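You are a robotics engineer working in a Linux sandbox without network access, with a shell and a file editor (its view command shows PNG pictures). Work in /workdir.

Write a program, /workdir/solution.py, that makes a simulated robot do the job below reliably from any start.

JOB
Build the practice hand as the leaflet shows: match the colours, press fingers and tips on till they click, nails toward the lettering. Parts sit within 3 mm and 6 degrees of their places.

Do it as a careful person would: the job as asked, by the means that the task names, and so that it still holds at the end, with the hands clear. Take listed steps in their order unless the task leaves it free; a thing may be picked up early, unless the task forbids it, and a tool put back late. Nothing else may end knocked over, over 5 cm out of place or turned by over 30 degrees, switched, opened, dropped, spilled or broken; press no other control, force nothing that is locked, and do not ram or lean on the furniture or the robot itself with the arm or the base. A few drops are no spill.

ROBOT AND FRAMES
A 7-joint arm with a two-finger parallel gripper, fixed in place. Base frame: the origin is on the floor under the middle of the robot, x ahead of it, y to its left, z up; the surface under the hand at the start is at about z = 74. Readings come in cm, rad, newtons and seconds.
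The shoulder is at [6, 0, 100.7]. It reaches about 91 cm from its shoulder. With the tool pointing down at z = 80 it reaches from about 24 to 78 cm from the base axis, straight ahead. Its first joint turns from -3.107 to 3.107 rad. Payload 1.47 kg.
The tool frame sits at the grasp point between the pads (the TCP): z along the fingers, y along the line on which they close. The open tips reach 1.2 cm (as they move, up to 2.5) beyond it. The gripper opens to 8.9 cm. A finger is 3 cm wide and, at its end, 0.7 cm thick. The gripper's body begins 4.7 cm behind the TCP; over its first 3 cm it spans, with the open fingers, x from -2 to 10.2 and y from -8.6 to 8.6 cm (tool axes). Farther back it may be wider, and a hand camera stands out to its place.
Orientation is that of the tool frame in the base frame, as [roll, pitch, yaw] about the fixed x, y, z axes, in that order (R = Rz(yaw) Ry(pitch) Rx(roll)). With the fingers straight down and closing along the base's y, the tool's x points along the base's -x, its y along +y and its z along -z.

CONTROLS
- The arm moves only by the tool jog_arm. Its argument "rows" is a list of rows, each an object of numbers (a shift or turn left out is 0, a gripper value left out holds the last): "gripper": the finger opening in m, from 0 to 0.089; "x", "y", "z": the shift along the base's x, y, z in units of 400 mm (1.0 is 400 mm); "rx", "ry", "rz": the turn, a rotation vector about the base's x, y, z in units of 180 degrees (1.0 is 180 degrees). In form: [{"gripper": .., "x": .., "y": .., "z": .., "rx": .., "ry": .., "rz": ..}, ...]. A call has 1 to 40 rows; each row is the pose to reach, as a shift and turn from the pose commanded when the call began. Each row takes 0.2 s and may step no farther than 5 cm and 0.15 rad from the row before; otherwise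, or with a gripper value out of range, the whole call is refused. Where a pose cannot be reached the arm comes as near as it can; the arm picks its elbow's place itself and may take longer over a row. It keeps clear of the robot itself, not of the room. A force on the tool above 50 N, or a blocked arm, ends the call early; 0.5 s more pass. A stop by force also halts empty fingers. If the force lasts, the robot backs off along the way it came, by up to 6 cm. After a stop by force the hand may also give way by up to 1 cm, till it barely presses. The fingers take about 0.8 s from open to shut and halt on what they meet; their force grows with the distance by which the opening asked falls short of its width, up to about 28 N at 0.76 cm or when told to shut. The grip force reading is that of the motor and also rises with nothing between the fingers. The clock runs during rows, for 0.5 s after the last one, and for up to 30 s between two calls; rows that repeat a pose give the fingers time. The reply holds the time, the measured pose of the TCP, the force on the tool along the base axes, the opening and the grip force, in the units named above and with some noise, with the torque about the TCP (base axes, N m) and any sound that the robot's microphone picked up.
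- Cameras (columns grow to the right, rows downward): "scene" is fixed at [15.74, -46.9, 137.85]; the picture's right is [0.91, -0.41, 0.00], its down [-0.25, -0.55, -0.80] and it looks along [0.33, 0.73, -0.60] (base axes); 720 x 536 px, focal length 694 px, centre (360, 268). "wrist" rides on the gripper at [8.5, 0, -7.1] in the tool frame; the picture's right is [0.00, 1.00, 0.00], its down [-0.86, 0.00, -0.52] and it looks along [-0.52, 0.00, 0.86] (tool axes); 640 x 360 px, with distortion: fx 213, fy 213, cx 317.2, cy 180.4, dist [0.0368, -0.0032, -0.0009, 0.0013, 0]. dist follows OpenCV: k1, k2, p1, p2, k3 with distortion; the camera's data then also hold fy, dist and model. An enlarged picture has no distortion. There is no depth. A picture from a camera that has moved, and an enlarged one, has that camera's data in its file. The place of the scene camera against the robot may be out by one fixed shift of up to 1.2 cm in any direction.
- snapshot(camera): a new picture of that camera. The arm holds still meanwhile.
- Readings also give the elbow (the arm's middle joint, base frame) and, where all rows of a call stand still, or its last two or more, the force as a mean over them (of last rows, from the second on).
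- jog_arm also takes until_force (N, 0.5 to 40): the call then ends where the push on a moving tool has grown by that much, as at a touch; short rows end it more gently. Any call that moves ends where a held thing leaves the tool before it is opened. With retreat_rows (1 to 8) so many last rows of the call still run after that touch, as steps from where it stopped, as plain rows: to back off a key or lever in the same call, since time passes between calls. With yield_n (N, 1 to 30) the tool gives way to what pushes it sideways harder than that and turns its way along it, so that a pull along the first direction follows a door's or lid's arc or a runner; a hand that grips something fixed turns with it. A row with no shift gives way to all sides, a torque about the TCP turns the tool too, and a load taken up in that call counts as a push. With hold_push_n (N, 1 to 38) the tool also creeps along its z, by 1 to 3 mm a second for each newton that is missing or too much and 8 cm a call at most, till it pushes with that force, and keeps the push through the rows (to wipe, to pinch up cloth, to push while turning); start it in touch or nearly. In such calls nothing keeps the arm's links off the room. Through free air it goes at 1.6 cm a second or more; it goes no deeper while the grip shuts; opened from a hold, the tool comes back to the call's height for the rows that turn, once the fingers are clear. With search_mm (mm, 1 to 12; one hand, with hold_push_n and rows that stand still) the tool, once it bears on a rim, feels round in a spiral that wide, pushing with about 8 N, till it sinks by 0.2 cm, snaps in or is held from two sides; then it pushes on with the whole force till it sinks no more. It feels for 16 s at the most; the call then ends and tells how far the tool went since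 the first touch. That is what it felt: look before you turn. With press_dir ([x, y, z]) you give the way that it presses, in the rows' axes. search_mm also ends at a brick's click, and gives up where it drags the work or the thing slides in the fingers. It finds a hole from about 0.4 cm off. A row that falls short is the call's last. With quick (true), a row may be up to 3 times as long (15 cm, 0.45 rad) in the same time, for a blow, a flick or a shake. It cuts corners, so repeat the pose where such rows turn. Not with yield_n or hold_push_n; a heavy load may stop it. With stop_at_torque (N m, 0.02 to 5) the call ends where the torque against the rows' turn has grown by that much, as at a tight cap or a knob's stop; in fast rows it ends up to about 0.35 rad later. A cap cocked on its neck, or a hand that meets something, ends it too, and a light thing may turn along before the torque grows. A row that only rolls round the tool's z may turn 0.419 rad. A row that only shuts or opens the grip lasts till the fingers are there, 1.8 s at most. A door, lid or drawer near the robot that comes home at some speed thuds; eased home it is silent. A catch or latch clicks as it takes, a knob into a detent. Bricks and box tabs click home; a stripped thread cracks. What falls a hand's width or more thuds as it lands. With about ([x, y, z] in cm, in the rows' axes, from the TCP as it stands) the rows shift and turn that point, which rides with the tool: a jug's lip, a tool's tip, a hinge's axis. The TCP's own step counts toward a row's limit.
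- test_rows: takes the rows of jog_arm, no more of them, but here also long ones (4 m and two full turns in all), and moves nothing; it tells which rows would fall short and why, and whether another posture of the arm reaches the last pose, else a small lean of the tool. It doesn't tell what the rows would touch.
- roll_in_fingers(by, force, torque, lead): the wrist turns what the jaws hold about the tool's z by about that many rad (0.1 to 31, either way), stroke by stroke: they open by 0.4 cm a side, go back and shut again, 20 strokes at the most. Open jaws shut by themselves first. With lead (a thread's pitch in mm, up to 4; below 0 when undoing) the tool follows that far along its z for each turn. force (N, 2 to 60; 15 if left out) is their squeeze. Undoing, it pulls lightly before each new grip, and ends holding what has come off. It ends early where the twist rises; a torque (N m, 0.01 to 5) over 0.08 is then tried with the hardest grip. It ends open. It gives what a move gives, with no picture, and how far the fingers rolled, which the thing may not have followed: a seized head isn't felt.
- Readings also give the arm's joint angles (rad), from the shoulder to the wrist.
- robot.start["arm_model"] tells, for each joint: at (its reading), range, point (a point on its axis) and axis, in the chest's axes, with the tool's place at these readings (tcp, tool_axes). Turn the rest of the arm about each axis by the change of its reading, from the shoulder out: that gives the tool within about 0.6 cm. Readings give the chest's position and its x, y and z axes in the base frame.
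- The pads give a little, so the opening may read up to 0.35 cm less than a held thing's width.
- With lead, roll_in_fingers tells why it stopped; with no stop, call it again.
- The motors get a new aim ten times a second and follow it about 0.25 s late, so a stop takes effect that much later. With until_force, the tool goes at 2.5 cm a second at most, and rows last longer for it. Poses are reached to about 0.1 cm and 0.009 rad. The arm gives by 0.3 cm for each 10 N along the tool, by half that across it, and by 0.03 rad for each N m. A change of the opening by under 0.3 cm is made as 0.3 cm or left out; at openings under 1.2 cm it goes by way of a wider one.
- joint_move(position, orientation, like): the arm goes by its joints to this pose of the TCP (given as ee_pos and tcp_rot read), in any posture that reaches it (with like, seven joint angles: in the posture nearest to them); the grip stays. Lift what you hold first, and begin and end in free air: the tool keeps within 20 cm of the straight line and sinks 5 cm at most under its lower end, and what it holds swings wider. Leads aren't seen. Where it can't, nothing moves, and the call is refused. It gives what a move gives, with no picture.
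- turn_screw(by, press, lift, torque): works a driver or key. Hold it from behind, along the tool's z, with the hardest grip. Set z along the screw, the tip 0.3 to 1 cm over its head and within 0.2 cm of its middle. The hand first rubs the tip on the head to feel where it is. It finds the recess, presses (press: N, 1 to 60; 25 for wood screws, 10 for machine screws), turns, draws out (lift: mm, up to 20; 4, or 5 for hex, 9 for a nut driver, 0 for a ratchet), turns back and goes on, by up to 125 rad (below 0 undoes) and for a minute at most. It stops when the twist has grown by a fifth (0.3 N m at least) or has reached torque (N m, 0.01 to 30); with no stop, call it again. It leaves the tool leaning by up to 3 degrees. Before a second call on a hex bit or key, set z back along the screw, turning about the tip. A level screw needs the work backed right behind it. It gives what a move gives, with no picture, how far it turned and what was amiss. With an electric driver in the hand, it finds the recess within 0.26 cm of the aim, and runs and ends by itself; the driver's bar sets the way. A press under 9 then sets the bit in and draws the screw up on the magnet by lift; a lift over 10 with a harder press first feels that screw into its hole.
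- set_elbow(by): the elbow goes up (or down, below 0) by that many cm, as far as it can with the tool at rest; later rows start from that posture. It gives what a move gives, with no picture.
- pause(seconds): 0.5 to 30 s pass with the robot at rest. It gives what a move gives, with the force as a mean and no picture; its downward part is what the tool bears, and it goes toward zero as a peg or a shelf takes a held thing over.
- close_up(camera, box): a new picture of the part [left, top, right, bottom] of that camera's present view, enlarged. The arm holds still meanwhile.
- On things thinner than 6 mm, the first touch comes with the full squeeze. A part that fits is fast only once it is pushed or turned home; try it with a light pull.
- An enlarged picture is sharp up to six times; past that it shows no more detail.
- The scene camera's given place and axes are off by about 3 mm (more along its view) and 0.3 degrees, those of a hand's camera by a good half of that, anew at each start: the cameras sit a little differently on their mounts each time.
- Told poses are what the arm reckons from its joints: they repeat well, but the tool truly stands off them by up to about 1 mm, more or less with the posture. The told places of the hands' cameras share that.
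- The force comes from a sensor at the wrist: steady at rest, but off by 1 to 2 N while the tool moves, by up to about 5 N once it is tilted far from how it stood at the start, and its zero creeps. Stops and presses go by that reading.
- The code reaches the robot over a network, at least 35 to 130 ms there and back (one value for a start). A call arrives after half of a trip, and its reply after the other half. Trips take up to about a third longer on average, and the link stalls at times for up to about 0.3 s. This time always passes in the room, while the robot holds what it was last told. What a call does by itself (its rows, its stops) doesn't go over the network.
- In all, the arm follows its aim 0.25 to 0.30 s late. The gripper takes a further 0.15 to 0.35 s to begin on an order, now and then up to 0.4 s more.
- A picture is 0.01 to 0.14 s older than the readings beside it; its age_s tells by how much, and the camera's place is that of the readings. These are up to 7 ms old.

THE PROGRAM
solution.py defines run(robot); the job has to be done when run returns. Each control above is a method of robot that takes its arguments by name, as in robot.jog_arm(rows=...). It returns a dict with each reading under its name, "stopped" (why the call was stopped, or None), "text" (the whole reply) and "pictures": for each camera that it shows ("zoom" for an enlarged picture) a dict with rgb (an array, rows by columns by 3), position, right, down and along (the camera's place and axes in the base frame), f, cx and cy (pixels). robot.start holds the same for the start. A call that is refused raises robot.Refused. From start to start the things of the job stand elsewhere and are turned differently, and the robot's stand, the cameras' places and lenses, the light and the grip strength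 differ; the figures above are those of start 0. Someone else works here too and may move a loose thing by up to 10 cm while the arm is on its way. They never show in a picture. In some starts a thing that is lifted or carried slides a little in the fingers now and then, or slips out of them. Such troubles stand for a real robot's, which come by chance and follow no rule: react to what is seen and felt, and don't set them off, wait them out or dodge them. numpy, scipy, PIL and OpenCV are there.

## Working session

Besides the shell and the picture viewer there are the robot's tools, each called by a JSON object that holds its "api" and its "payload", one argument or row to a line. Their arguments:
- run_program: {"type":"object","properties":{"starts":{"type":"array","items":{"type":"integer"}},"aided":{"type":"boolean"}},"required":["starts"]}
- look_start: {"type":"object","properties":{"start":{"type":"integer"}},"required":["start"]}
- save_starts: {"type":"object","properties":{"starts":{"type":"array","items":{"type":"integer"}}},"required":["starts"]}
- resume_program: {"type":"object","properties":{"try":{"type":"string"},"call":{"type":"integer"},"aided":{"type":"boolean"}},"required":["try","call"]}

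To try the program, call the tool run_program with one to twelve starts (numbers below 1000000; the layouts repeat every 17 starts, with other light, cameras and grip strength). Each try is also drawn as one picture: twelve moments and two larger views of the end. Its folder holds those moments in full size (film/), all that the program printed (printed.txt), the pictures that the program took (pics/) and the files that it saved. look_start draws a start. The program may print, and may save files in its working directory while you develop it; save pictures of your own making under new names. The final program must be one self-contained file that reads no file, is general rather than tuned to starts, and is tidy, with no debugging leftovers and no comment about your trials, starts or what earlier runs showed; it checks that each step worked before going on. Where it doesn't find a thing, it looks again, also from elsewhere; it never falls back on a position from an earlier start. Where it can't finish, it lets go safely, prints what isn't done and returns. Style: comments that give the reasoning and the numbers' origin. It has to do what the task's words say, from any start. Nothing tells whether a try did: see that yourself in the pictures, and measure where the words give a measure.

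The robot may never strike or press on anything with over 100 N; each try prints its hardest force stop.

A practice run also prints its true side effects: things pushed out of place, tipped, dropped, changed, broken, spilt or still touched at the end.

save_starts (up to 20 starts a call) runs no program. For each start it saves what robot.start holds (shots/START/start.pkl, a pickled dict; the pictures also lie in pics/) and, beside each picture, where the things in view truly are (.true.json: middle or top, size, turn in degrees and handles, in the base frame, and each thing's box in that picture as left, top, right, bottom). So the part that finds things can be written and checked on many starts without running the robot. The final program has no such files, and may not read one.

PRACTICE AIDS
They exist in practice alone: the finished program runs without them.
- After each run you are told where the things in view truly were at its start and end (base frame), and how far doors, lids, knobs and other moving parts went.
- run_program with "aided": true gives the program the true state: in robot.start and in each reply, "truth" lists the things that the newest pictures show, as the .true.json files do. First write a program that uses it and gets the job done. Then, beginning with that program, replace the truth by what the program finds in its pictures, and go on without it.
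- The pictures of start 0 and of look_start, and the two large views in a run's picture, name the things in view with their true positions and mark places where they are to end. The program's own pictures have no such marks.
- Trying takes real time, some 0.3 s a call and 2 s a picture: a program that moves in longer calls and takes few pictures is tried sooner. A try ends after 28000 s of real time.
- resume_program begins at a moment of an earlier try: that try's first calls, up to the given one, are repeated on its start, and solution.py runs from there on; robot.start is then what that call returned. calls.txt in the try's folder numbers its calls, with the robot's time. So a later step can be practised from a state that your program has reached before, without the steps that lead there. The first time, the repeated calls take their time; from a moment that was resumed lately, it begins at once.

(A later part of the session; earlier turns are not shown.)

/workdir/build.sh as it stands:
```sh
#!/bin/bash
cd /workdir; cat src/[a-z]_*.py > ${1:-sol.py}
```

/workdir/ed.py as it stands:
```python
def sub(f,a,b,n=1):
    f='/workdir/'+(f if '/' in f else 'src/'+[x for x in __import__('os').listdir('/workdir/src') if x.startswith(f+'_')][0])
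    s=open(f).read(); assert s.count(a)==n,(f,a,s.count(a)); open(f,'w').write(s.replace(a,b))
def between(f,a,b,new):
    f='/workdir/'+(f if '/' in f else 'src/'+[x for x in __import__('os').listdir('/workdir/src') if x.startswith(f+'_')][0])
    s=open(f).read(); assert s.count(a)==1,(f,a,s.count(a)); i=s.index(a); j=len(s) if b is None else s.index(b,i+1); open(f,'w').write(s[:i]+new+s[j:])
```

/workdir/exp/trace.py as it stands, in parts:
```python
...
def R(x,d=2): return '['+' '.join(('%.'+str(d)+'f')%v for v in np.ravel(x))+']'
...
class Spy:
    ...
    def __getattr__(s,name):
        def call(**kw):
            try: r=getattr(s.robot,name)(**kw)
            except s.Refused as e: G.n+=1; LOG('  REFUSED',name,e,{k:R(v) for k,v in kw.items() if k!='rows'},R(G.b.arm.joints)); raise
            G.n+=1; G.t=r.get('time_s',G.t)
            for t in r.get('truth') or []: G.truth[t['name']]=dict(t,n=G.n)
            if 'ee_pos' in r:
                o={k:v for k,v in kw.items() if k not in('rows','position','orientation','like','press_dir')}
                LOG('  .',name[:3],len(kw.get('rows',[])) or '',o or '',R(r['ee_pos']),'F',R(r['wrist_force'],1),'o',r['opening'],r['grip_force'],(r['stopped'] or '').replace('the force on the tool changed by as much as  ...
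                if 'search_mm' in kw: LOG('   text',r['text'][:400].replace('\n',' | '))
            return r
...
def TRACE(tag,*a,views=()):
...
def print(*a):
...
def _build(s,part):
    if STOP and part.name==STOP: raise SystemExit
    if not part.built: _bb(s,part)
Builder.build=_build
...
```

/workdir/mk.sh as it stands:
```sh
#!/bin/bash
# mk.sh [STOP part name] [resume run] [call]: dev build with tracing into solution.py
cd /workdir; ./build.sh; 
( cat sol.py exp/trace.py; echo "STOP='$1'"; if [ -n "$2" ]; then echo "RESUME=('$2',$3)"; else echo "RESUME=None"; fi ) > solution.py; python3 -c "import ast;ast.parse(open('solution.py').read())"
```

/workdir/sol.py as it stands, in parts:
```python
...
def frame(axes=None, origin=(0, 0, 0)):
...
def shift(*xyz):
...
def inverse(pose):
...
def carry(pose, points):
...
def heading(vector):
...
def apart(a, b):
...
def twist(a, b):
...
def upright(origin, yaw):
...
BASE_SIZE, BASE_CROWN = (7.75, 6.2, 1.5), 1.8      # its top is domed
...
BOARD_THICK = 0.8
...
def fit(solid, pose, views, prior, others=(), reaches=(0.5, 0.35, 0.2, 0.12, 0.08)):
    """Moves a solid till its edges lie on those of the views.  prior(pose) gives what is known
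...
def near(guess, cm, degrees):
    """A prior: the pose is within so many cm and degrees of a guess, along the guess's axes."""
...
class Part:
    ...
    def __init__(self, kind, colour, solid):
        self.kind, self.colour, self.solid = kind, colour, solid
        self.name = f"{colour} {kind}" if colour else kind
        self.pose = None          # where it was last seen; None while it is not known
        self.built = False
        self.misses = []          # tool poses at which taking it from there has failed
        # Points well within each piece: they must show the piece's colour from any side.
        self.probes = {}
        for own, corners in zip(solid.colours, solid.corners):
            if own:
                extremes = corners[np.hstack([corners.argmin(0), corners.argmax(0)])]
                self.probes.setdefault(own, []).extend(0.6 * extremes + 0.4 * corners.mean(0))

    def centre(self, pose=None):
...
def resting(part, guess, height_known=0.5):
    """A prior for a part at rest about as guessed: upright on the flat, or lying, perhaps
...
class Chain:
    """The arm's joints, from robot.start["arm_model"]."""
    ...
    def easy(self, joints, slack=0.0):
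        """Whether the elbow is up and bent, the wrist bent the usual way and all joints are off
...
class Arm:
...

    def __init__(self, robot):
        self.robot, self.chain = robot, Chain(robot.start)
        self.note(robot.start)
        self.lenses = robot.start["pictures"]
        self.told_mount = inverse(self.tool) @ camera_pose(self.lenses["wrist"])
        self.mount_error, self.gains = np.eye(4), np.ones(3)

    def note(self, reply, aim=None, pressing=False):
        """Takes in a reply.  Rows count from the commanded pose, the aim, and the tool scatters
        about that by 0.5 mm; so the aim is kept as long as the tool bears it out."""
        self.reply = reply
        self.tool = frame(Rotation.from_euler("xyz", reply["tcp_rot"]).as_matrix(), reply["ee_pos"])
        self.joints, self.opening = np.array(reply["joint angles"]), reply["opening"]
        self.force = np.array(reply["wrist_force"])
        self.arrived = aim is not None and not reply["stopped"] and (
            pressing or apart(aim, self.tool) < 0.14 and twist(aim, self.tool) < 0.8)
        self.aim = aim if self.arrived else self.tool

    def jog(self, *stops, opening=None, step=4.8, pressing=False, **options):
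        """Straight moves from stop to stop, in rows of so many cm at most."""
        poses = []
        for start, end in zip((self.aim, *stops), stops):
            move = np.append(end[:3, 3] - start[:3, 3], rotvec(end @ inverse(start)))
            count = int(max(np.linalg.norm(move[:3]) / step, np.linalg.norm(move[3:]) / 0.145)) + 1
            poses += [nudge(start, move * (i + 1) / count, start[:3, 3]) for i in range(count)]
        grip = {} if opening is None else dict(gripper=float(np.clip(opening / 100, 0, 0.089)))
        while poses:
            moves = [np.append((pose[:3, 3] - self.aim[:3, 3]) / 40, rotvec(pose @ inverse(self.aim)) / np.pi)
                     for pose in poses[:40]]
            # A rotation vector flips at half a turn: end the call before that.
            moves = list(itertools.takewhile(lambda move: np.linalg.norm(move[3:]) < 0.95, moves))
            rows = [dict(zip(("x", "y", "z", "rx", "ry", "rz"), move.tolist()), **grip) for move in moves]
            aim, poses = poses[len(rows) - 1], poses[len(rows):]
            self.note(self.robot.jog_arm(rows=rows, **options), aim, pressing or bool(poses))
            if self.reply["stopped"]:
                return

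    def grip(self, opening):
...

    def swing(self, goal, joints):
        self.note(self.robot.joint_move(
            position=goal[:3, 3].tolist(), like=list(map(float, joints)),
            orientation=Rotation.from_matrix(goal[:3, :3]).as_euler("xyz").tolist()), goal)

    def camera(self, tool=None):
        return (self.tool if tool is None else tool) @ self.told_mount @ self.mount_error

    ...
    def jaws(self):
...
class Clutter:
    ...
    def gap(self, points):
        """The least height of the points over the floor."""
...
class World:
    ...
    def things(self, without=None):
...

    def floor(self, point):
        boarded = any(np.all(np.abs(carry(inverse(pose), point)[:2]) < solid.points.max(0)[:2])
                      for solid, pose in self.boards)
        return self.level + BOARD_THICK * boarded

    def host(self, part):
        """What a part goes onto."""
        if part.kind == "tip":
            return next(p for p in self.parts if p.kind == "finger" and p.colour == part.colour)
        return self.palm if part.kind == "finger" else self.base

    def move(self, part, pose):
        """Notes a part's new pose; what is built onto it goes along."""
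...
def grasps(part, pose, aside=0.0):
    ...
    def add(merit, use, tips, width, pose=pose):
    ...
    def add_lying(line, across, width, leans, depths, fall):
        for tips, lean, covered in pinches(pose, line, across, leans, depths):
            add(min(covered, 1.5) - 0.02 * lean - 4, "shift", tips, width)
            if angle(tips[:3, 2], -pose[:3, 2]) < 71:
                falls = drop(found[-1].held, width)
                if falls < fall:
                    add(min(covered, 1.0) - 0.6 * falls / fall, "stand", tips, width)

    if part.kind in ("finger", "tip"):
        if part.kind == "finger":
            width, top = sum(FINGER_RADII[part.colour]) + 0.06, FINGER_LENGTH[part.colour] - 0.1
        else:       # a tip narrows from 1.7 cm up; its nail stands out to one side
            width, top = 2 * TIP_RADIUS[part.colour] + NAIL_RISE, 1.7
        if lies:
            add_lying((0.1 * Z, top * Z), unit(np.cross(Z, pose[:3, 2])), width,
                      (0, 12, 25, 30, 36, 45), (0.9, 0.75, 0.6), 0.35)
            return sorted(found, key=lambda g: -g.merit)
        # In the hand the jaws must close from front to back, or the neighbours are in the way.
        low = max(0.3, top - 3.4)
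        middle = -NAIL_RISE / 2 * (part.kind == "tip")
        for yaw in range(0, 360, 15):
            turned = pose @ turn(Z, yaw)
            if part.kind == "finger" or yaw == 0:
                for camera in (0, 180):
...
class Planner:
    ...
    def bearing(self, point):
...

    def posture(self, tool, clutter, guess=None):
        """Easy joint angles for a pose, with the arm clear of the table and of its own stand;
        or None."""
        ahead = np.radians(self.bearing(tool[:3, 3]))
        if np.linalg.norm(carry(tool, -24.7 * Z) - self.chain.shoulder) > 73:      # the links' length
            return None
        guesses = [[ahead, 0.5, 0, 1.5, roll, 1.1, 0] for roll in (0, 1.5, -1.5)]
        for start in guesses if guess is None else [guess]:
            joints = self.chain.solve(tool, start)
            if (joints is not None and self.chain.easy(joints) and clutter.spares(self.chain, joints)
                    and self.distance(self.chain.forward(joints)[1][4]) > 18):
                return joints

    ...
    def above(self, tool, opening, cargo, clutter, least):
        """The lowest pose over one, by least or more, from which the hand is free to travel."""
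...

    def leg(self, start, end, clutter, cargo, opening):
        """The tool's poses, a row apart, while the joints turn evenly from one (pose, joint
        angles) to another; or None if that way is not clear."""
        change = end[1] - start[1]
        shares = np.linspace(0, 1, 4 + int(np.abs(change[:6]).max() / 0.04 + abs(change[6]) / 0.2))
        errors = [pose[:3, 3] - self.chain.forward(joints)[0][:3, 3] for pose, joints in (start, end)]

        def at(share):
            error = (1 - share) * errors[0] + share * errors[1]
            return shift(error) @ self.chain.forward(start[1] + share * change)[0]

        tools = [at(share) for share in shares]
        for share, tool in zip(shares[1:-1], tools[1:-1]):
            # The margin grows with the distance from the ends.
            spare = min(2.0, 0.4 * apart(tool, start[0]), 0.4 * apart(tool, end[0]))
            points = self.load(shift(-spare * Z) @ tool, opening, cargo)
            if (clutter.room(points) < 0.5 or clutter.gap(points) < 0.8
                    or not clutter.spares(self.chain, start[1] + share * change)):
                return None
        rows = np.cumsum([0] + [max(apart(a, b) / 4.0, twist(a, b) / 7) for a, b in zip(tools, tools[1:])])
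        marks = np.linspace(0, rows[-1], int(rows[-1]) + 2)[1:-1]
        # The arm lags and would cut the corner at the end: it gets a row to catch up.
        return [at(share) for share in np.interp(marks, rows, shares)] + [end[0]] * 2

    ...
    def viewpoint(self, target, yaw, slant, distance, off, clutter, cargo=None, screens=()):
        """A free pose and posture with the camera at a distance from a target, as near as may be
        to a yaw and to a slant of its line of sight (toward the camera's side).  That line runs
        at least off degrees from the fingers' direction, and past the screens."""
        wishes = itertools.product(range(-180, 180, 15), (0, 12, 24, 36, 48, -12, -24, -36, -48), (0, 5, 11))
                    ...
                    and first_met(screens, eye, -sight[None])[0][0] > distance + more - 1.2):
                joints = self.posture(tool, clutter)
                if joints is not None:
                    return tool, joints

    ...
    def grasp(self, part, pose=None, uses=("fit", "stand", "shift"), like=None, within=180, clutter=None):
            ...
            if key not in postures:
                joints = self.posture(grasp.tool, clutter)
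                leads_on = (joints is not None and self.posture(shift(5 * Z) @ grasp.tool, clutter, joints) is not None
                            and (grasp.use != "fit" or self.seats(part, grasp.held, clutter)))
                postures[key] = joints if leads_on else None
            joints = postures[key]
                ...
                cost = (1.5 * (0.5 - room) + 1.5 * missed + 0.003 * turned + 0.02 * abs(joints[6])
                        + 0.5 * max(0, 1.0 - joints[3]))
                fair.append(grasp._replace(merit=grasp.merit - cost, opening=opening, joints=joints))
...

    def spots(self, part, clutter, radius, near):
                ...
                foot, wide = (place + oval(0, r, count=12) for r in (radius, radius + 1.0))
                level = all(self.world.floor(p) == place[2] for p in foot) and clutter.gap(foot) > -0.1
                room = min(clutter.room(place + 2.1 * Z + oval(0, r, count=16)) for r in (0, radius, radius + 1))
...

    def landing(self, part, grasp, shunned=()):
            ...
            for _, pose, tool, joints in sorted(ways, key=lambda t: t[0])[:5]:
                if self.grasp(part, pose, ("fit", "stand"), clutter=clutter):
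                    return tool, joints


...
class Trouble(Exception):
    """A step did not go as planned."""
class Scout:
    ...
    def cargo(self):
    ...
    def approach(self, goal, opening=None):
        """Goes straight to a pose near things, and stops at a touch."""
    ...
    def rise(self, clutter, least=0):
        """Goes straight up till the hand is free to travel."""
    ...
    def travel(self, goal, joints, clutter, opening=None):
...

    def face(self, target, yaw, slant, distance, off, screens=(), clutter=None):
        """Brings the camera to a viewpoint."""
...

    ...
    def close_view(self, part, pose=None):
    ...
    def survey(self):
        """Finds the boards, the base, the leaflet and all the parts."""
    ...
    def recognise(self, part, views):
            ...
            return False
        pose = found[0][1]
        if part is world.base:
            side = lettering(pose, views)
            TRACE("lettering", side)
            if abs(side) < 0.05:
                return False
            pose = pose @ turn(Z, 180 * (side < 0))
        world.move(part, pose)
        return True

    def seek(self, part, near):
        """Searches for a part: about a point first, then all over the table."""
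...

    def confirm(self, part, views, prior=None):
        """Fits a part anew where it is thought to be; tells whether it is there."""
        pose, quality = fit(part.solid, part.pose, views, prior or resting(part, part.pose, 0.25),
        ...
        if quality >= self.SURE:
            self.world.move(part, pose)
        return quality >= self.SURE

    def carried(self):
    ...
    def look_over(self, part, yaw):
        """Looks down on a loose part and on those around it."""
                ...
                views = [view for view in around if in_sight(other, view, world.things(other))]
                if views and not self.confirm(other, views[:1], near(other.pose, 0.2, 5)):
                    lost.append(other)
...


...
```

```bash
cd /workdir; grep -n "==== build" runs/014_start9/log.txt; grep -n -A40 "over" runs/014_start9/log.txt | grep -E "slid|pushed|searched|over|seated|jog" | cut -c1-200 | sed -n 1,90p; cat runs/014_start9/calls.txt | sed -n 1,3p; ls runs/014_start9 runs/014_start9/state
```

```text
30:32 t21 ==== build ring 0 cpu 10
63:56 t57 ==== build palm 0 cpu 12
93:79 t88 ==== build red finger 0 cpu 13
126:103 t122 ==== build red finger 1 cpu 15
173:132 t155 ==== build red tip 0 cpu 16
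200:150 t181 ==== build red tip 1 cpu 19
225:168 t203 ==== build red tip 2 cpu 21
247:185 t218 ==== build red tip 3 cpu 22
269:202 t234 ==== build red tip 4 cpu 23
294:220 t255 ==== build red tip 5 cpu 24
317:238 t276 ==== build red tip 6 cpu 25
343:256 t299 ==== build red tip 7 cpu 27
53:51 t49 over
54-52 t51   . jog 15 {'until_force': 5.0} [10.12 55.47 82.07] F [0.5 -0.9 -0.3] o 4.40 27.90 stopped in row 5: FORCE 
55-52 t51 slid [0.00 0.02 3.44]
56-53 t55   . jog 2 {'hold_push_n': 10, 'search_mm': 3} [10.16 55.36 78.72] F [0.3 -0.6 0.0] o 4.40 27.70 stopped in row 2: it sank and bears again, or is held from two sides {'mean force': [0.41, -1.
58-53 t55 searched [0.04 -0.09 0.09]
59-54 t56   . jog 1  [10.16 55.37 78.71] F [0.2 -0.3 -0.1] o 5.40 0.00  
60-55 t57   . jog 2  [10.17 55.36 80.75] F [0.2 -0.2 -0.3] o 5.40 0.00  
62-56 t57 seated ring [-0.01 0.01 -0.01] [-0.1 -0.5 0.6] T(0) d[0.07 0.08 -0.13] tilt 1/0 yaw -25/-25
64-57 t63   . jog 25  [15.12 67.97 101.02] F [0.2 -0.2 -0.5] o 5.40 0.20  
68-61 t65   . jog 4  [10.62 74.31 88.05] F [0.2 -0.2 -0.2] o 4.80 0.10  
72-63 t66   . jog 1  [10.62 74.30 88.00] F [0.2 -0.4 -0.5] o 4.80 0.20  
73-64 t69   . jog 13 {'until_force': 4.0} [10.58 74.25 81.98] F [0.2 -0.4 -0.2] o 4.80 0.00  
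74-65 t71   . jog 1  [10.59 74.25 82.01] F [0.4 -0.4 -0.1] o 3.12 27.90  
75-66 t72   . jog 2  [10.54 74.28 83.94] F [0.2 -0.4 -1.7] o 3.12 27.80  
76-67 t72 held palm q 0.85 slid [0.01 -0.03 -0.04] turned [0.0 -0.1 -0.2] T(0) d[0.01 -0.07 -0.23] tilt 1/0 yaw 125/125
77-68 t78   . jog 26  [3.27 58.84 86.58] F [0.2 -0.3 -1.3] o 3.12 28.00  
81-71 t81   . jog 8  [10.25 55.28 87.69] F [0.3 -0.2 -1.1] o 3.12 28.10  
83-72 t81 held palm q 0.83 slid [0.07 0.03 0.01] turned [0.2 -1.0 0.1] T(0) d[-0.07 0.12 -0.17] tilt 1/0 yaw -26/-26
85-74 t82   . jog 2 {'until_force': 5.0} [10.15 55.39 87.19] F [0.3 0.0 -1.1] o 3.12 27.60  
86:75 t82 over
87-76 t85   . jog 10 {'until_force': 5.0} [10.12 55.39 84.46] F [-0.8 0.1 0.7] o 3.12 28.10  
88-76 t85 slid [-0.06 0.06 -0.07]
89-77 t86   . jog 1  [10.13 55.36 84.32] F [0.0 -0.1 0.2] o 4.16 0.00  
90-78 t88   . jog 4  [10.21 55.33 90.32] F [0.1 -0.3 -0.1] o 4.16 0.10  
92-79 t88 seated palm [0.00 0.02 -0.13] [-0.0 0.3 -0.0] T(0) d[0.03 0.05 -0.18] tilt 0/0 yaw -26/-26
94-80 t92   . jog 17  [43.13 40.57 85.70] F [0.4 0.0 0.0] o 4.16 0.00  
104-84 t96   . jog 11  [43.06 40.60 105.70] F [0.0 -0.3 0.0] o 4.16 0.10  
105-85 t100   . jog 18  [35.14 34.28 106.96] F [0.3 -0.6 0.1] o 4.16 0.00  
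109-91 t105   . jog 16  [47.74 37.20 79.98] F [0.2 0.0 0.2] o 3.35 0.00  
113-93 t106   . jog 1  [47.74 37.21 79.94] F [0.3 -0.3 0.2] o 3.35 0.00  
114-94 t108   . jog 7 {'until_force': 4.0} [47.75 37.15 76.93] F [0.3 -0.3 0.3] o 3.35 0.00  
115-95 t109   . jog 1  [47.75 37.16 76.95] F [0.5 0.0 0.9] o 2.16 28.00  
116-96 t110   . jog 2  [47.65 37.15 79.95] F [0.3 -0.2 0.0] o 2.16 27.90  
117-97 t110 held red finger q 0.91 slid [0.04 -0.06 0.02] turned [1.2 -0.1 0.3] T(0) d[0.01 0.00 -0.08] tilt 94/94 yaw 52/141
118-98 t116   . jog 25  [33.72 32.27 79.26] F [0.1 -0.9 -0.6] o 2.12 28.40  
120-99 t116 held red finger q 0.81 slid [-0.07 -0.07 -0.08] turned [1.0 -0.3 -0.6] T(0) d[-0.12 -0.10 -0.18] tilt 0/1 yaw 61/-38
121-100 t117   . jog 1  [33.70 32.29 78.44] F [0.2 -0.4 -0.4] o 2.12 27.80  
122-101 t119   . jog 6 {'until_force': 3.0} [33.66 32.31 77.15] F [-0.1 -1.2 0.5] o 2.12 27.50 stopped in row 6: FORCE 
124-102 t120   . jog 1  [33.66 32.31 77.15] F [0.1 -0.9 -0.1] o 3.16 0.00  
125-103 t122   . jog 3  [33.61 32.31 82.15] F [0.0 -0.9 -0.3] o 3.16 0.00  
155:122 t144 over
156-123 t146   . jog 6 {'until_force': 5.0} [4.53 57.93 85.71] F [-1.4 1.0 1.1] o 2.12 27.60 stopped in row 6: FORCE 
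157-123 t146 slid [-0.11 0.01 0.25]
158-124 t147   . jog 4  [4.45 58.07 85.60] F [-2.3 0.7 6.2] o 2.12 28.20  
159-124 t147 pushed 0.30 [-0.19 0.15 0.14] [-2.30 0.70 6.20]
160-125 t148   . jog 2  [4.38 58.15 85.49] F [-3.4 1.6 8.5] o 2.12 27.80  
161-125 t148 pushed 0.60 [-0.26 0.23 0.03] [-3.40 1.60 8.50]
162-126 t150   . jog 3  [4.29 58.23 85.44] F [-4.5 1.3 11.4] o 2.12 27.90  
163-126 t150 pushed 0.90 [-0.35 0.31 -0.02] [-4.50 1.30 11.40]
164-127 t151   . jog 2  [4.28 58.26 85.41] F [-4.6 1.0 14.2] o 2.12 28.00  
165-127 t151 pushed 1.15 [-0.36 0.34 -0.05] [-4.60 1.00 14.20]
166-128 t152   . jog 1  [4.29 58.30 85.33] F [-4.4 0.5 15.2] o 2.12 27.80  
167-128 t152 pushed 1.30 [-0.35 0.38 -0.13] [-4.40 0.50 15.20]
168-129 t153   . jog 3  [4.35 58.32 85.49] F [-1.1 -0.6 4.1] o 2.12 28.10  
169-130 t154   . jog 1  [4.36 58.24 85.33] F [0.4 -0.3 0.0] o 3.12 0.00  
170-131 t155   . jog 3  [4.33 58.20 89.30] F [0.3 -0.4 0.0] o 3.12 0.00  
172-132 t155 seated red finger [-0.01 -0.06 0.11] [-0.8 0.1 1.4] T(0) d[-0.02 -0.13 -0.24] tilt 1/0 yaw -25/74
174-133 t157   . jog 1  [4.45 58.25 90.32] F [0.3 -0.3 0.0] o 3.12 0.00  
175-134 t162   . jog 23  [20.83 32.71 86.92] F [0.4 -0.4 0.3] o 3.12 0.00  
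182-138 t165   . jog 3  [24.49 37.28 80.52] F [0.2 -0.5 0.1] o 3.44 0.10  
186-140 t166   . jog 1  [24.58 37.07 80.33] F [0.2 -0.9 0.0] o 3.44 0.10  
187-141 t168   . jog 6 {'until_force': 4.0} [24.59 37.28 77.44] F [0.3 -0.5 0.2] o 3.40 0.20  
188-142 t170   . jog 1  [24.59 37.27 77.46] F [0.1 -0.5 0.3] o 2.04 27.50  
189-143 t172   . jog 2  [24.68 37.29 79.41] F [0.3 -0.4 -0.1] o 2.04 28.50  
190-144 t172 held red tip q 0.75 slid [0.06 -0.02 0.04] turned [-0.6 0.1 -0.0] T(0) d[0.01 0.05 -0.08] tilt 92/94 yaw -48/-59
191-145 t176   . jog 14  [24.42 54.74 78.85] F [-0.1 -0.8 -0.1] o 2.04 28.10  
193-146 t176 held red tip q 0.70 slid [-0.12 -0.04 -0.10] turned [0.2 0.6 -0.3] T(0) d[0.02 -0.09 -0.26] tilt 91/95 yaw 15/-4
194-146 t176 held red tip q 0.90 slid [-0.03 -0.09 -0.24] turned [1.6 3.1 1.1] T(0) d[-0.06 -0.03 -0.12] tilt 93/95 yaw 7/-4
195-147 t177   . jog 1  [24.46 54.89 77.80] F [0.1 -0.7 0.2] o 2.04 27.90  
1 0.1 s close_up
2 1.4 s jog_arm
3 5.4 s jog_arm
runs/014_start9:
calls.txt
film
film.png
fits
log.txt
ov
pics
printed.txt
solution.py
start.pkl
state

runs/014_start9/state:
103.pkl
132.pkl
150.pkl
168.pkl
185.pkl
202.pkl
220.pkl
238.pkl
256.pkl
32.pkl
56.pkl
79.pkl
```

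```bash
cd /workdir; sed -n 118,133p runs/014_start9/calls.txt; cat > solution.py <<'E'
import numpy as np, cv2
def run(robot):
    def show(tag,r):
        print(tag,r['time_s'],r['ee_pos'],r['tcp_rot'],'F',r['wrist_force'],'T',r['ft_torque'],r['opening'],r['stopped'],{k:v for k,v in r.items() if k not in('stopped','time_s','ee_pos','tcp_rot','wrist_force','ft_torque','opening','grip_force','joint angles','elbow','chest position','chest axes','text','truth','pictures','arm_model') and not k.startswith('joints')})
    show('start',robot.start)
    sc=robot.snapshot(camera='scene')['pictures']['scene']
    p=np.array([8,56.5,82.])-sc['position']; z=p@sc['along']; u=sc['cx']+sc['f']*(p@sc['right'])/z; v=sc['cy']+sc['f']*(p@sc['down'])/z
    print(u,v)
    def pic(tag):
        r=robot.close_up(camera='scene',box=[max(0,u-80),max(0,v-60),max(0,u-80)+160,max(0,v-60)+120]); cv2.imwrite('s_%s.png'%tag,r['pictures']['zoom']['rgb'][:,:,::-1])
        r=robot.close_up(camera='wrist',box=[200,100,440,235]); cv2.imwrite('w_%s.png'%tag,r['pictures']['zoom']['rgb'][:,:,::-1])
    pic('0')
    for n in (10,15,20,25,30,35):
        r=robot.jog_arm(rows=[dict(z=0.0)]*6,hold_push_n=n); show(n,r)
        if n in (15,25,35): pic(str(n))
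    print(r['text'])
E
```

```text
118 140.7 s jog_arm
119 140.8 s close_up
120 141.0 s close_up
121 144.1 s jog_arm
122 144.2 s close_up
123 146.0 s jog_arm
124 147.4 s jog_arm
125 148.4 s jog_arm
126 149.7 s jog_arm
127 150.7 s jog_arm
128 151.5 s jog_arm
129 152.7 s jog_arm
130 153.9 s jog_arm
131 155.1 s jog_arm
132 155.2 s close_up
133 156.9 s jog_arm
```

{"api": "resume_program", "payload": {
  "try": "014_start9",
  "call": 123
}}

```text
start 9: the program ran to its end; ended at 158 s after 15 calls; force stops 0; side effects: ph palm is still touched; ph thumb is still touched; picture: runs/015_start9/film.png
truly, at the start (base frame, cm): hand base middle [10.4, 55.2, 76.7], turned -26.0 degrees; wrist ring middle [-6.2, 73.3, 75.5], turned 51.0 degrees; plastic palm middle [11.3, 73.3, 79.8], turned 125.0 degrees; plastic thumb middle [48.2, 36.8, 75.0], turned 143.0 degrees; red nailed fingertip middle [25.1, 37.7, 75.7], turned -51.0 degrees; orange pegged finger middle [45.9, 39.6, 74.9], turned -22.0 degrees; orange nailed fingertip middle [39.2, 32.5, 74.8], turned 174.0 degrees; green pegged finger middle [27.8, 47.7, 75.7], turned 86.0 degrees; green nailed fingertip middle [38.7, 38.7, 75.6], turned 74.0 degrees; blue pegged finger middle [37.0, 27.4, 74.9], turned 44.0 degrees; blue nailed fingertip middle [14.6, 35.4, 74.8], turned 73.0 degrees; purple pegged finger middle [42.3, 32.4, 74.8], turned -110.0 degrees; purple nailed fingertip middle [33.4, 43.6, 75.5], turned 104.0 degrees; parts board middle [0.4, 74.6, 75.2], turned -45.0 degrees; parts board middle [31.8, 43.1, 74.8], turned -45.0 degrees
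truly, at the end (base frame, cm): hand base middle [10.4, 55.2, 76.7], turned -26.0 degrees; wrist ring middle [10.4, 55.2, 76.5], turned -25.0 degrees; plastic palm middle [8.8, 56.1, 82.3], turned -27.0 degrees; plastic thumb middle [4.3, 58.4, 83.9], turned 77.0 degrees; red nailed fingertip middle [25.2, 37.7, 75.8], turned -49.0 degrees; orange pegged finger middle [45.9, 39.6, 74.9], turned -22.0 degrees; orange nailed fingertip middle [39.2, 32.5, 74.8], turned 174.0 degrees; green pegged finger middle [27.8, 47.7, 75.7], turned 86.0 degrees; green nailed fingertip middle [38.7, 38.8, 75.7], turned 75.0 degrees; blue pegged finger middle [37.0, 27.4, 74.9], turned 44.0 degrees; blue nailed fingertip middle [14.6, 35.4, 74.8], turned 73.0 degrees; purple pegged finger middle [42.3, 32.4, 74.8], turned -110.0 degrees; purple nailed fingertip middle [33.4, 43.7, 75.6], turned 105.0 degrees; parts board middle [0.4, 74.6, 75.2], turned -45.0 degrees; parts board middle [31.8, 43.1, 74.8], turned -45.0 degrees; practice hand leaflet middle [40.1, 74.3, 87.3], turned -42.0 degrees
start 146.0 [4.54, 57.94, 85.69] [3.136, 0.0, 2.684] F [-1.4, 1.0, 1.1] T [0.07, 0.06, 0.01] 2.12 stopped in row 6: the force on the tool changed by as much as was asked; the commanded pose now lies on the row's line, as far along as the tool got {'stopped in row 6': "the force on the tool changed by as much as was asked; the commanded pose now lies on the row's line, as far along as the tool got"}
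340.5796246859368 225.01645994224785
10 148.2 [4.37, 58.21, 85.49] [3.131, -0.005, 2.688] F [-4.2, 1.2, 8.8] T [0.07, 0.05, -0.01] 2.12 None {'mean force': [-3.22, 0.91, 7.04]}
15 150.0 [4.3, 58.28, 85.39] [3.128, -0.007, 2.688] F [-4.6, 0.9, 14.4] T [0.0, 0.08, -0.02] 2.12 None {'mean force': [-4.67, 0.92, 13.1]}
20 152.0 [4.28, 58.38, 85.27] [3.122, -0.009, 2.688] F [-4.1, 0.0, 19.6] T [-0.02, 0.08, -0.03] 2.12 None {'mean force': [-4.45, -0.17, 18.35]}
25 153.8 [4.27, 58.41, 85.0] [3.124, -0.011, 2.686] F [-4.4, -1.6, 24.1] T [-0.15, 0.15, -0.05] 2.12 None {'mean force': [-4.02, -1.74, 22.8], 'heard': 'snap'}
30 155.8 [4.24, 58.43, 84.8] [3.126, -0.009, 2.688] F [-4.5, -3.8, 29.9] T [-0.37, 0.11, -0.01] 2.12 None {'mean force': [-4.39, -3.47, 28.28]}
35 157.6 [4.18, 58.45, 84.75] [3.126, -0.011, 2.688] F [-4.9, -8.0, 34.5] T [-0.41, 0.12, -0.05] 2.12 None {'mean force': [-4.46, -6.82, 34.0]}
time_s: 157.6
ee_pos: [4.18, 58.45, 84.75]
tcp_rot: [3.126, -0.011, 2.688]
wrist_force: [-4.9, -8.0, 34.5]
mean force: [-4.46, -6.82, 34.0]
ft_torque: [-0.41, 0.12, -0.05]
opening: 2.12
grip_force: 28.2
joint angles: [1.326, 0.52, 0.323, 1.723, -0.199, 0.911, -0.96]
elbow: [9.0, 18.71, 123.59]
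joints allow a turn about the tool's z of: [4.363, -2.443]
chest position: [-0.03, -0.1, 100.7]
chest axes: [[1.0, 0.0, 0.0002], [0.0, 1.0, 0.0008], [-0.0002, -0.0008, 1.0]]
```

```bash
cd /workdir; ls runs/015_start9; python3 mont.py view/m.png 4 0.6 runs/015_start9/s_0.png runs/015_start9/s_15.png runs/015_start9/s_25.png runs/015_start9/s_35.png runs/015_start9/w_0.png runs/015_start9/w_15.png runs/015_start9/w_25.png runs/015_start9/w_35.png
```

```text
calls.txt
film
film.png
pics
printed.txt
s_0.png
s_15.png
s_25.png
s_35.png
solution.py
w_0.png
w_15.png
w_25.png
w_35.png
```

View /workdir/view/m.png

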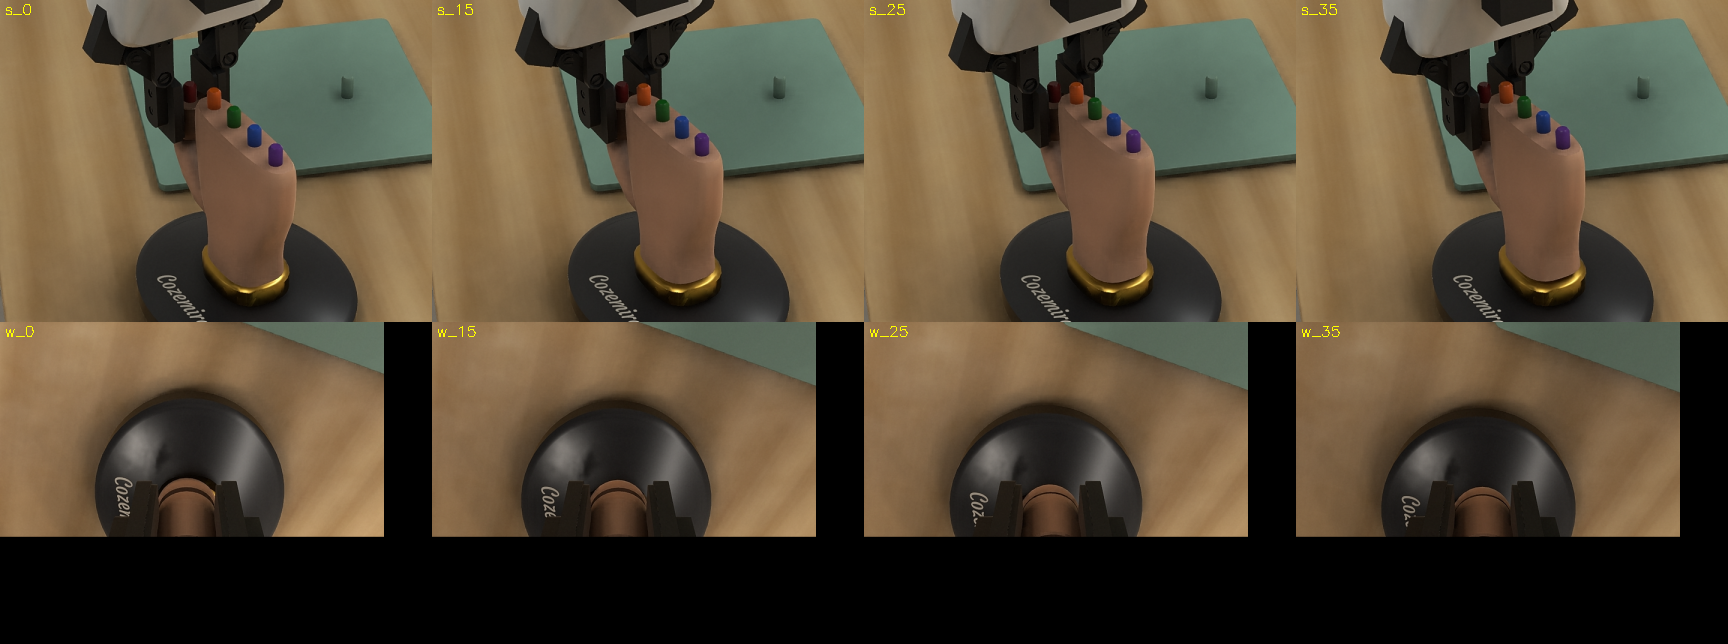

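```bash
cd /workdir
cat > /tmp/e.py <<'E'
import sys; sys.path.insert(0,'/workdir')
from ed import *
# ---- arm
sub('f','''        self.robot, self.chain = robot, Chain(robot.start)
''','''        self.robot, self.chain, self.clicks = robot, Chain(robot.start), 0
''')
sub('f','''        self.force = np.array(reply["wrist_force"])
''','''        self.clicks += any(sound in str(reply.get("heard")) for sound in ("snap", "click"))
''')
between('f','    def swing(self, goal, joints):','    def camera(self','''    def push(self, newtons, rows=5, **options):
        """Pushes straight down with a force, for so many rows."""
        self.note(self.robot.jog_arm(rows=[dict(z=0.0)] * rows, hold_push_n=newtons,
                                     press_dir=[0, 0, -1], **options))

''')
sub('f','''        self.arrived = aim is not None and not reply["stopped"] and (
            pressing or apart(aim, self.tool) < 0.14 and twist(aim, self.tool) < 0.8)
        self.aim = aim if self.arrived else self.tool
''','''        kept = aim is not None and not reply["stopped"] and (
            underway or apart(aim, self.tool) < 0.14 and twist(aim, self.tool) < 0.8)
        self.aim = aim if kept else self.tool
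''')
sub('f','def note(self, reply, aim=None, pressing=False):','def note(self, reply, aim=None, underway=False):')
sub('f','step=4.8, pressing=False, **options','step=4.8, **options')
sub('f','aim, pressing or bool(poses))','aim, bool(poses))')

# ---- world
between('g','    def floor(self, point):','    def host(self','''    def floor(self, points):
        """The height of what a part would lie on at each point: table, board or base."""
        heights = np.full(np.shape(points)[:-1], self.level)
        for solid, pose in self.boards:
            on = np.all(np.abs(carry(inverse(pose), points)[..., :2]) < solid.points.max(0)[:2], axis=-1)
            heights = np.where(on, self.level + BOARD_THICK, heights)
        if self.base.pose is not None:
            out = np.linalg.norm(carry(inverse(self.base.pose), points)[..., :2] / BASE_SIZE[:2], axis=-1)
            dome = np.interp(out, (0.4, 1), (BASE_CROWN, BASE_SIZE[2]))
            heights = np.where(out < 1, self.level + dome, heights)
        return heights

    def settle(self, part, pose, eye):
        """A loose part's pose, slid along the line of sight till it rests on the floor."""
        sight = part.centre(pose) - eye
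        poses = [shift(rise * sight / sight[2]) @ pose for rise in sorted(np.arange(-2, 2, 0.1), key=abs)]

        def misfit(pose):
            points = carry(pose, part.solid.points)
            return max(0.15, abs(np.min(points[:, 2] - self.floor(points))))
        return min(poses, key=misfit)

''')

# ---- planning
sub('h','''                    add(min(covered, 1.0) - 0.6 * falls / fall, "stand", tips, width)''','''                    add(min(covered, 1.1) - 0.8 * falls / fall, "stand", tips, width)''')
sub('h','(0, 12, 25, 30, 36, 45), (0.9, 0.75, 0.6), 0.35)','(0, 12, 25, 30, 36, 45), (0.9, 0.75, 0.6), 0.9)')
sub('h','''    def posture(self, tool, clutter, guess=None):''','''    def posture(self, tool, clutter, guess=None, slack=0.0):''')
sub('h','self.chain.easy(joints) and clutter.spares','self.chain.easy(joints, slack) and clutter.spares')
sub('h','''    def leg(self, start''','''    def reach(self, tool, opening, cargo, clutter):
        """The posture for a pose that the arm can also come down to; or None."""
        joints = self.posture(tool, clutter)
        if joints is not None and self.posture(self.above(tool, opening, cargo, clutter, 5),
                                               clutter, joints) is not None:
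            return joints

    def leg(self, start''')
sub('h','''                joints = self.posture(grasp.tool, clutter)
                leads_on = (joints is not None and self.posture(shift(5 * Z) @ grasp.tool, clutter, joints) is not None
                            and (grasp.use != "fit" or self.seats(part, grasp.held, clutter)))
''','''                joints = self.reach(grasp.tool, opening, None, clutter)
                leads_on = joints is not None and (grasp.use != "fit" or self.seats(part, grasp.held, clutter))
''')
sub('h','''                        + 0.5 * max(0, 1.0 - joints[3]))''','''                        + 0.5 * max(0, 1.0 - joints[3]) + 0.5 * max(0, 0.6 - joints[5]))''')
sub('h','''                level = all(self.world.floor(p) == place[2] for p in foot) and clutter.gap(foot) > -0.1''','''                level = np.all(self.world.floor(wide) == place[2])''')
sub('h','''                    joints = self.posture(tool, clutter)
                    if joints is not None and self.posture(shift(5 * Z) @ tool, clutter, joints) is not None:
''','''                    joints = self.reach(tool, grasp.width, (part.solid, grasp.held), clutter)
                    if joints is not None:
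''')
sub('h','''                if self.grasp(part, pose, ("fit", "stand"), clutter=clutter):
                    return tool, joints''','''                # The part may turn a little as it is let go, and must still be good to take.
                if all(self.grasp(part, upright(place, more) @ shift(-place) @ pose, ("fit", "stand"),
                                  clutter=clutter) for more in (-10, 10)):
                    return tool, joints''')

# ---- scout
sub('i','''        pose = found[0][1]
        if part is world.base:''','''        pose = found[0][1]
        if not part.built:
            # From one viewpoint the distance is known least.
            rested = world.settle(part, pose, views[0].eye)
            rested, quality = fit(part.solid, rested, views, resting(part, rested, 0.1), others)
            TRACE("rested", part, quality, rested[:3, 3] - pose[:3, 3])
            pose = rested if quality > found[0][0] - 0.1 else pose
        if part is world.base:''')
sub('i','''    def confirm(self, part, views, prior=None):
        """Fits a part anew where it is thought to be; tells whether it is there."""''','''    def confirm(self, part, views, prior=None, least=SURE):
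        """Fits a part anew where it is thought to be; tells whether it is there."""''')
sub('i','''            self.world.move(part, pose)
        return quality >= self.SURE
''','''            self.world.move(part, pose)
        return quality >= least
''')
sub('i','near(other.pose, 0.2, 5)):','near(other.pose, 0.2, 5), self.GONE):')
sub('i','''
    def __init__(self, robot):''','''    GONE = 0.35       # where a part is no more, next to none of its edges are found

    def __init__(self, robot):''')
sub('i','''    def face(self, target''','''    def hover(self, tool, joints, least, opening=None):
        """Travels to a place straight over a pose, higher by least or more."""
        clutter = self.world.clutter()
        goal = self.plan.above(tool, opening or self.arm.opening, self.cargo(), clutter, least)
        self.travel(goal, self.plan.posture(goal, clutter, joints, 0.1), clutter, opening)

    def face(self, target''')
E
python3 /tmp/e.py
cat > src/j_build.py <<'E'


# ---------------------------------------------------------------- building

def in_jaws(part, tool, held, play):
    """A prior for a held part.  The pads centre it and keep it square to them; between them it
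    may have slid or swung by play times the usual error, and a round part may have rolled."""
    back, pinch = inverse(tool), carry(inverse(held), 1.5 * Z)

    def prior(pose):
        moved = carry(back @ pose, pinch) - 1.5 * Z
        turned = np.degrees(cv2.Rodrigues((back @ pose @ inverse(held))[:3, :3])[0][:, 0])
        rolled = turned @ held[:3, 2] * (part.kind in ("finger", "tip"))
        turned = (turned - rolled * held[:3, 2]) / [1, play, 1]
        return np.hstack([moved / [0.05 * play, 0.05, 0.05 * play], turned, rolled / (1 + play)])
    return prior


class Builder(Scout):
    """Takes the parts and puts them together."""

    def grips(self):
        """Whether the opening fits the held part; the pads give by up to 0.35 cm."""
        return -0.6 < self.arm.opening - self.grasp.width < 0.35

    def check_grip(self):
        """Measures how the part sits in the jaws."""
        arm, part = self.arm, self.holds
        if not self.grips():
            raise Trouble(f"the {part.name} is not in the jaws")
        guess = arm.tool @ self.grasp.held
        view = self.close_view(part, guess)
        pose, quality = fit(part.solid, guess, [view], in_jaws(part, arm.tool, self.grasp.held, 1),
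                            reaches=(0.25, 0.15, 0.1, 0.08))
        TRACE("held", part, pose, quality, guess, views=[view])
        if quality < 0.75:
            slid, better = fit(part.solid, guess, [view], in_jaws(part, arm.tool, self.grasp.held, 8),
                               reaches=(0.9, 0.7, 0.5, 0.35, 0.2, 0.12, 0.08))
            TRACE("held", part, slid, better, guess, views=[view])
            if better > max(quality + 0.15, self.SURE):
                pose, quality = slid, better
        if quality > self.SURE:
            self.grasp = self.grasp._replace(held=inverse(arm.tool) @ pose)

    def let_go(self):
        """Opens the jaws a little, notes where the part is and draws the hand up from it."""
        part, grasp = self.holds, self.grasp
        part.pose, part.misses = self.arm.tool @ grasp.held, []
        self.holds = self.grasp = None
        self.arm.grip(max(self.arm.opening, grasp.width) + 1.0)
        self.rise(self.world.clutter(), 2)

    def close_on(self, part, grasp):
        """Comes down on a part from straight over it, and grips it."""
        arm = self.arm
        arm.jog(self.plan.above(grasp.tool, grasp.opening, None, self.world.clutter(), 2), opening=grasp.opening)
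        arm.jog(grasp.tool, step=0.5, until_force=self.TOUCH)
        if arm.reply["stopped"]:
            if arm.tool[2, 3] - grasp.tool[2, 3] > 0.25:
                raise Trouble(f"the hand touched something over the {part.name}")
            arm.jog(shift(0.08 * Z) @ arm.tool)         # off the floor
        arm.grip(0.0)
        held = inverse(arm.tool) @ grasp.tool @ grasp.held
        held[1, 3] = grasp.held[1, 3]           # the jaws centre it
        self.holds, self.grasp = part, grasp._replace(held=held)
        if not self.grips():
            self.holds = self.grasp = None
            arm.grip(grasp.opening)
            raise Trouble(f"the jaws missed the {part.name}")

    def take(self, part, uses=("fit", "stand", "shift")):
        """Picks a part up; tells whether there was room to."""
        plan = self.plan
        grasp = plan.grasp(part, uses=uses)
        self.look_over(part, heading(-grasp.tool[:3, 0]) if grasp else plan.bearing(part.centre()) + 180)
        grasp = plan.grasp(part, uses=uses, like=grasp and grasp.tool)
        if grasp is None:
            return False
        TRACE("grasp", part, grasp)
        try:
            self.hover(grasp.tool, grasp.joints, 2, grasp.opening)
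            if not self.confirm(part, [self.close_view(part)], near(part.pose, 0.08, 2)):
                raise Trouble(f"the {part.name} has moved")
            better = plan.grasp(part, uses=(grasp.use,), like=grasp.tool, within=20)
            if better is None:
                raise Trouble(f"too little room to take the {part.name} that way")
            grasp = better
            TRACE("grasp", part, grasp)
            self.close_on(part, grasp)
        except Trouble:
            part.misses.append(grasp.tool)
            raise
        part.pose = None
        self.rise(self.world.clutter(), 2)
        self.check_grip()
        return True

    def make_room(self, part):
        """Picks up a loose part that is in the way of another."""
        loose = [other for other in self.world.parts if other is not part and not other.built
                 and other.pose is not None and np.linalg.norm(other.centre() - part.centre()) < 14]
        for other in sorted(loose, key=lambda other: np.linalg.norm(other.centre() - part.centre())):
            if self.plan.grasp(other, uses=("stand", "shift")) and self.take(other, ("stand", "shift")):
                return
        raise Trouble(f"no way to take the {part.name}")

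    def set_down(self):
        """Puts the held part on a free place, upright if that is what it was taken for."""
        arm, part = self.arm, self.holds
        landing = self.plan.landing(part, self.grasp._replace(tool=arm.tool))
        if landing is None:
            raise Trouble(f"no place for the {part.name}")
        tool, joints = landing
        wanted = tool @ self.grasp.held
        self.hover(tool, joints, 2)
        self.check_grip()
        tool = wanted @ inverse(self.grasp.held)
        arm.jog(shift(1.2 * Z) @ tool)
        arm.jog(shift(-1.5 * Z) @ tool, step=0.3, until_force=self.TOUCH - 1)
        TRACE("set down", arm.tool[:3, 3] - tool[:3, 3])
        self.let_go()

    def look_at_host(self, part, yaw):
        """Looks down on the place where a part is to go.  Returns the view."""
        world = self.world
        host, top = world.host(part), carry(world.seat(part), world.depth(part) * Z)
        self.face(top, yaw, 0, 15, 4, world.things())
        wide = self.arm.view(world.base.centre(), 10)
        if not self.confirm(world.base, [wide], near(world.base.pose, 0.15, [0.1, 0.1, 1])):
            self.seek(world.base, world.base.centre())
            raise Trouble("the base has moved")
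        return self.arm.view(top, 3.5 if host.kind == "finger" else 6.5)

    def press(self, part):
        """Pushes the held part down, harder step by step, till it clicks; then eases off."""
        arm = self.arm
        for newtons in (12, 19, 26, 32, 38):
            if not arm.clicks:
                arm.push(newtons)
                TRACE("pushed", newtons, (arm.tool @ self.grasp.held - self.world.seat(part))[:3, 3], arm.clicks)
        arm.push(3, 8)
        TRACE("eased", (arm.tool @ self.grasp.held - self.world.seat(part))[:3, 3], arm.clicks)
        part.home = arm.clicks > 0

    def mount(self):
        """Puts the held part on its seat."""
        arm, plan, world, part = self.arm, self.plan, self.world, self.holds
        host, depth = world.host(part), world.depth(part)

        def seat():
            seats = plan.seats(part, self.grasp.held, world.clutter())
            if not seats:
                self.grasp = self.grasp._replace(use="shift")
                raise Trouble(f"the seat of the {part.name} is out of reach")
            return min(seats, key=lambda s: twist(s[0], arm.tool))

        def sharp(cm):
            return near(host.pose, cm, [0.4, 0.4, 1])

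        def left():
            return arm.tool[2, 3] - tool[2, 3]

        top = self.look_at_host(part, heading(-seat()[0][:3, 0]))
        self.confirm(host, [top], sharp([0.2, 0.2, 0.05]))
        self.hover(*seat(), depth + 1)
        self.check_grip()
        view = arm.view(carry(world.seat(part), depth * Z), 3.5 if host.kind == "finger" else 5)
        if not self.confirm(host, [view], sharp(0.06), self.GONE):
            raise Trouble(f"the {host.name} has moved")
        tool = seat()[0]
        self.approach(shift((depth + 0.4) * Z) @ tool)
        TRACE("over", views=[arm.view(carry(world.seat(part), depth * Z), 2.5)])
        arm.clicks = 0
        arm.jog(shift(-0.3 * Z) @ tool, step=0.3, until_force=self.TOUCH + 1)
        TRACE("slid", arm.tool[:3, 3] - tool[:3, 3])
        if left() > depth - 0.35:        # it bears on the rim
            arm.push(10, 2, search_mm=3)
            TRACE("searched", arm.tool[:3, 3] - tool[:3, 3])
        if left() > depth - 0.35 or not self.grips():
            raise Trouble(f"the {part.name} does not go on")
        if part.kind in ("finger", "tip"):
            self.press(part)
        else:
            if left() > 0.2:
                arm.push(10)
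                arm.push(2)
            if left() > 0.3:
                raise Trouble(f"the {part.name} sticks on the post")
            part.home = True
        self.let_go()
        part.pose, part.built = world.seat(part), True

    def inspect(self, part):
        """Looks at a part that was built in.  Returns how it stands against its seat, as a
        pose in the seat's frame."""
        world = self.world
        if part.kind != "ring":
            self.confirm(part, [self.close_view(part)], near(part.pose, [0.1, 0.1, 0.3], [1, 1, 5]))
            TRACE("seated", part)
        if part.kind == "tip":
            self.face(part.centre(), heading(-self.arm.tool[:3, 0]), 0, 14, 4)
            self.confirm(part, [self.close_view(part)], near(part.pose, [0.15, 0.15, 0.1], [1, 1, 10]))
            TRACE("seated", part)
        return inverse(world.seat(part)) @ part.pose

    def build(self, part):
        for attempt in range(12):
            TRACE("build", part, attempt)
            try:
                if not self.holds:
                    if part.pose is None:
                        self.seek(part, self.arm.tool[:3, 3])
                    if not self.take(part):
                        self.make_room(part)
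                if self.grasp.use == "fit":
                    self.mount()
                    self.inspect(part)
                    return
                self.set_down()
            except (Trouble, self.arm.robot.Refused) as trouble:
                print(trouble)
                if self.holds and not self.grips():
                    self.holds = self.grasp = None
        raise Trouble(f"the {part.name} is not built in")


def run(robot):
    builder = Builder(robot)
    builder.survey()
    for part in builder.world.parts[1:]:
        builder.build(part)
E
python3 - <<'E'
import sys; sys.path.insert(0,'/workdir')
from ed import *
sub('d','''        self.built = False
''','''        self.built = False        # on its post or peg
        self.home = False         # felt to be all the way down, and heard to click if it should
''')
sub('exp/trace.py','''    if STOP and part.name==STOP: raise SystemExit
''','''    if STOP and part.name==STOP: TRACE('build',part,0); raise SystemExit
''')
sub('exp/trace.py',''',r['grip_force'],(r['stopped']''',''',r['grip_force'],R(r['ft_torque']) if 'hold_push_n' in kw else '',(r['stopped']''')
sub('exp/trace.py',''' and (k!='mean force' or 'hold_push_n' in kw)}''',''' and k!='mean force'}''')
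E
./mk.sh ""
```

```text
(no output)
```

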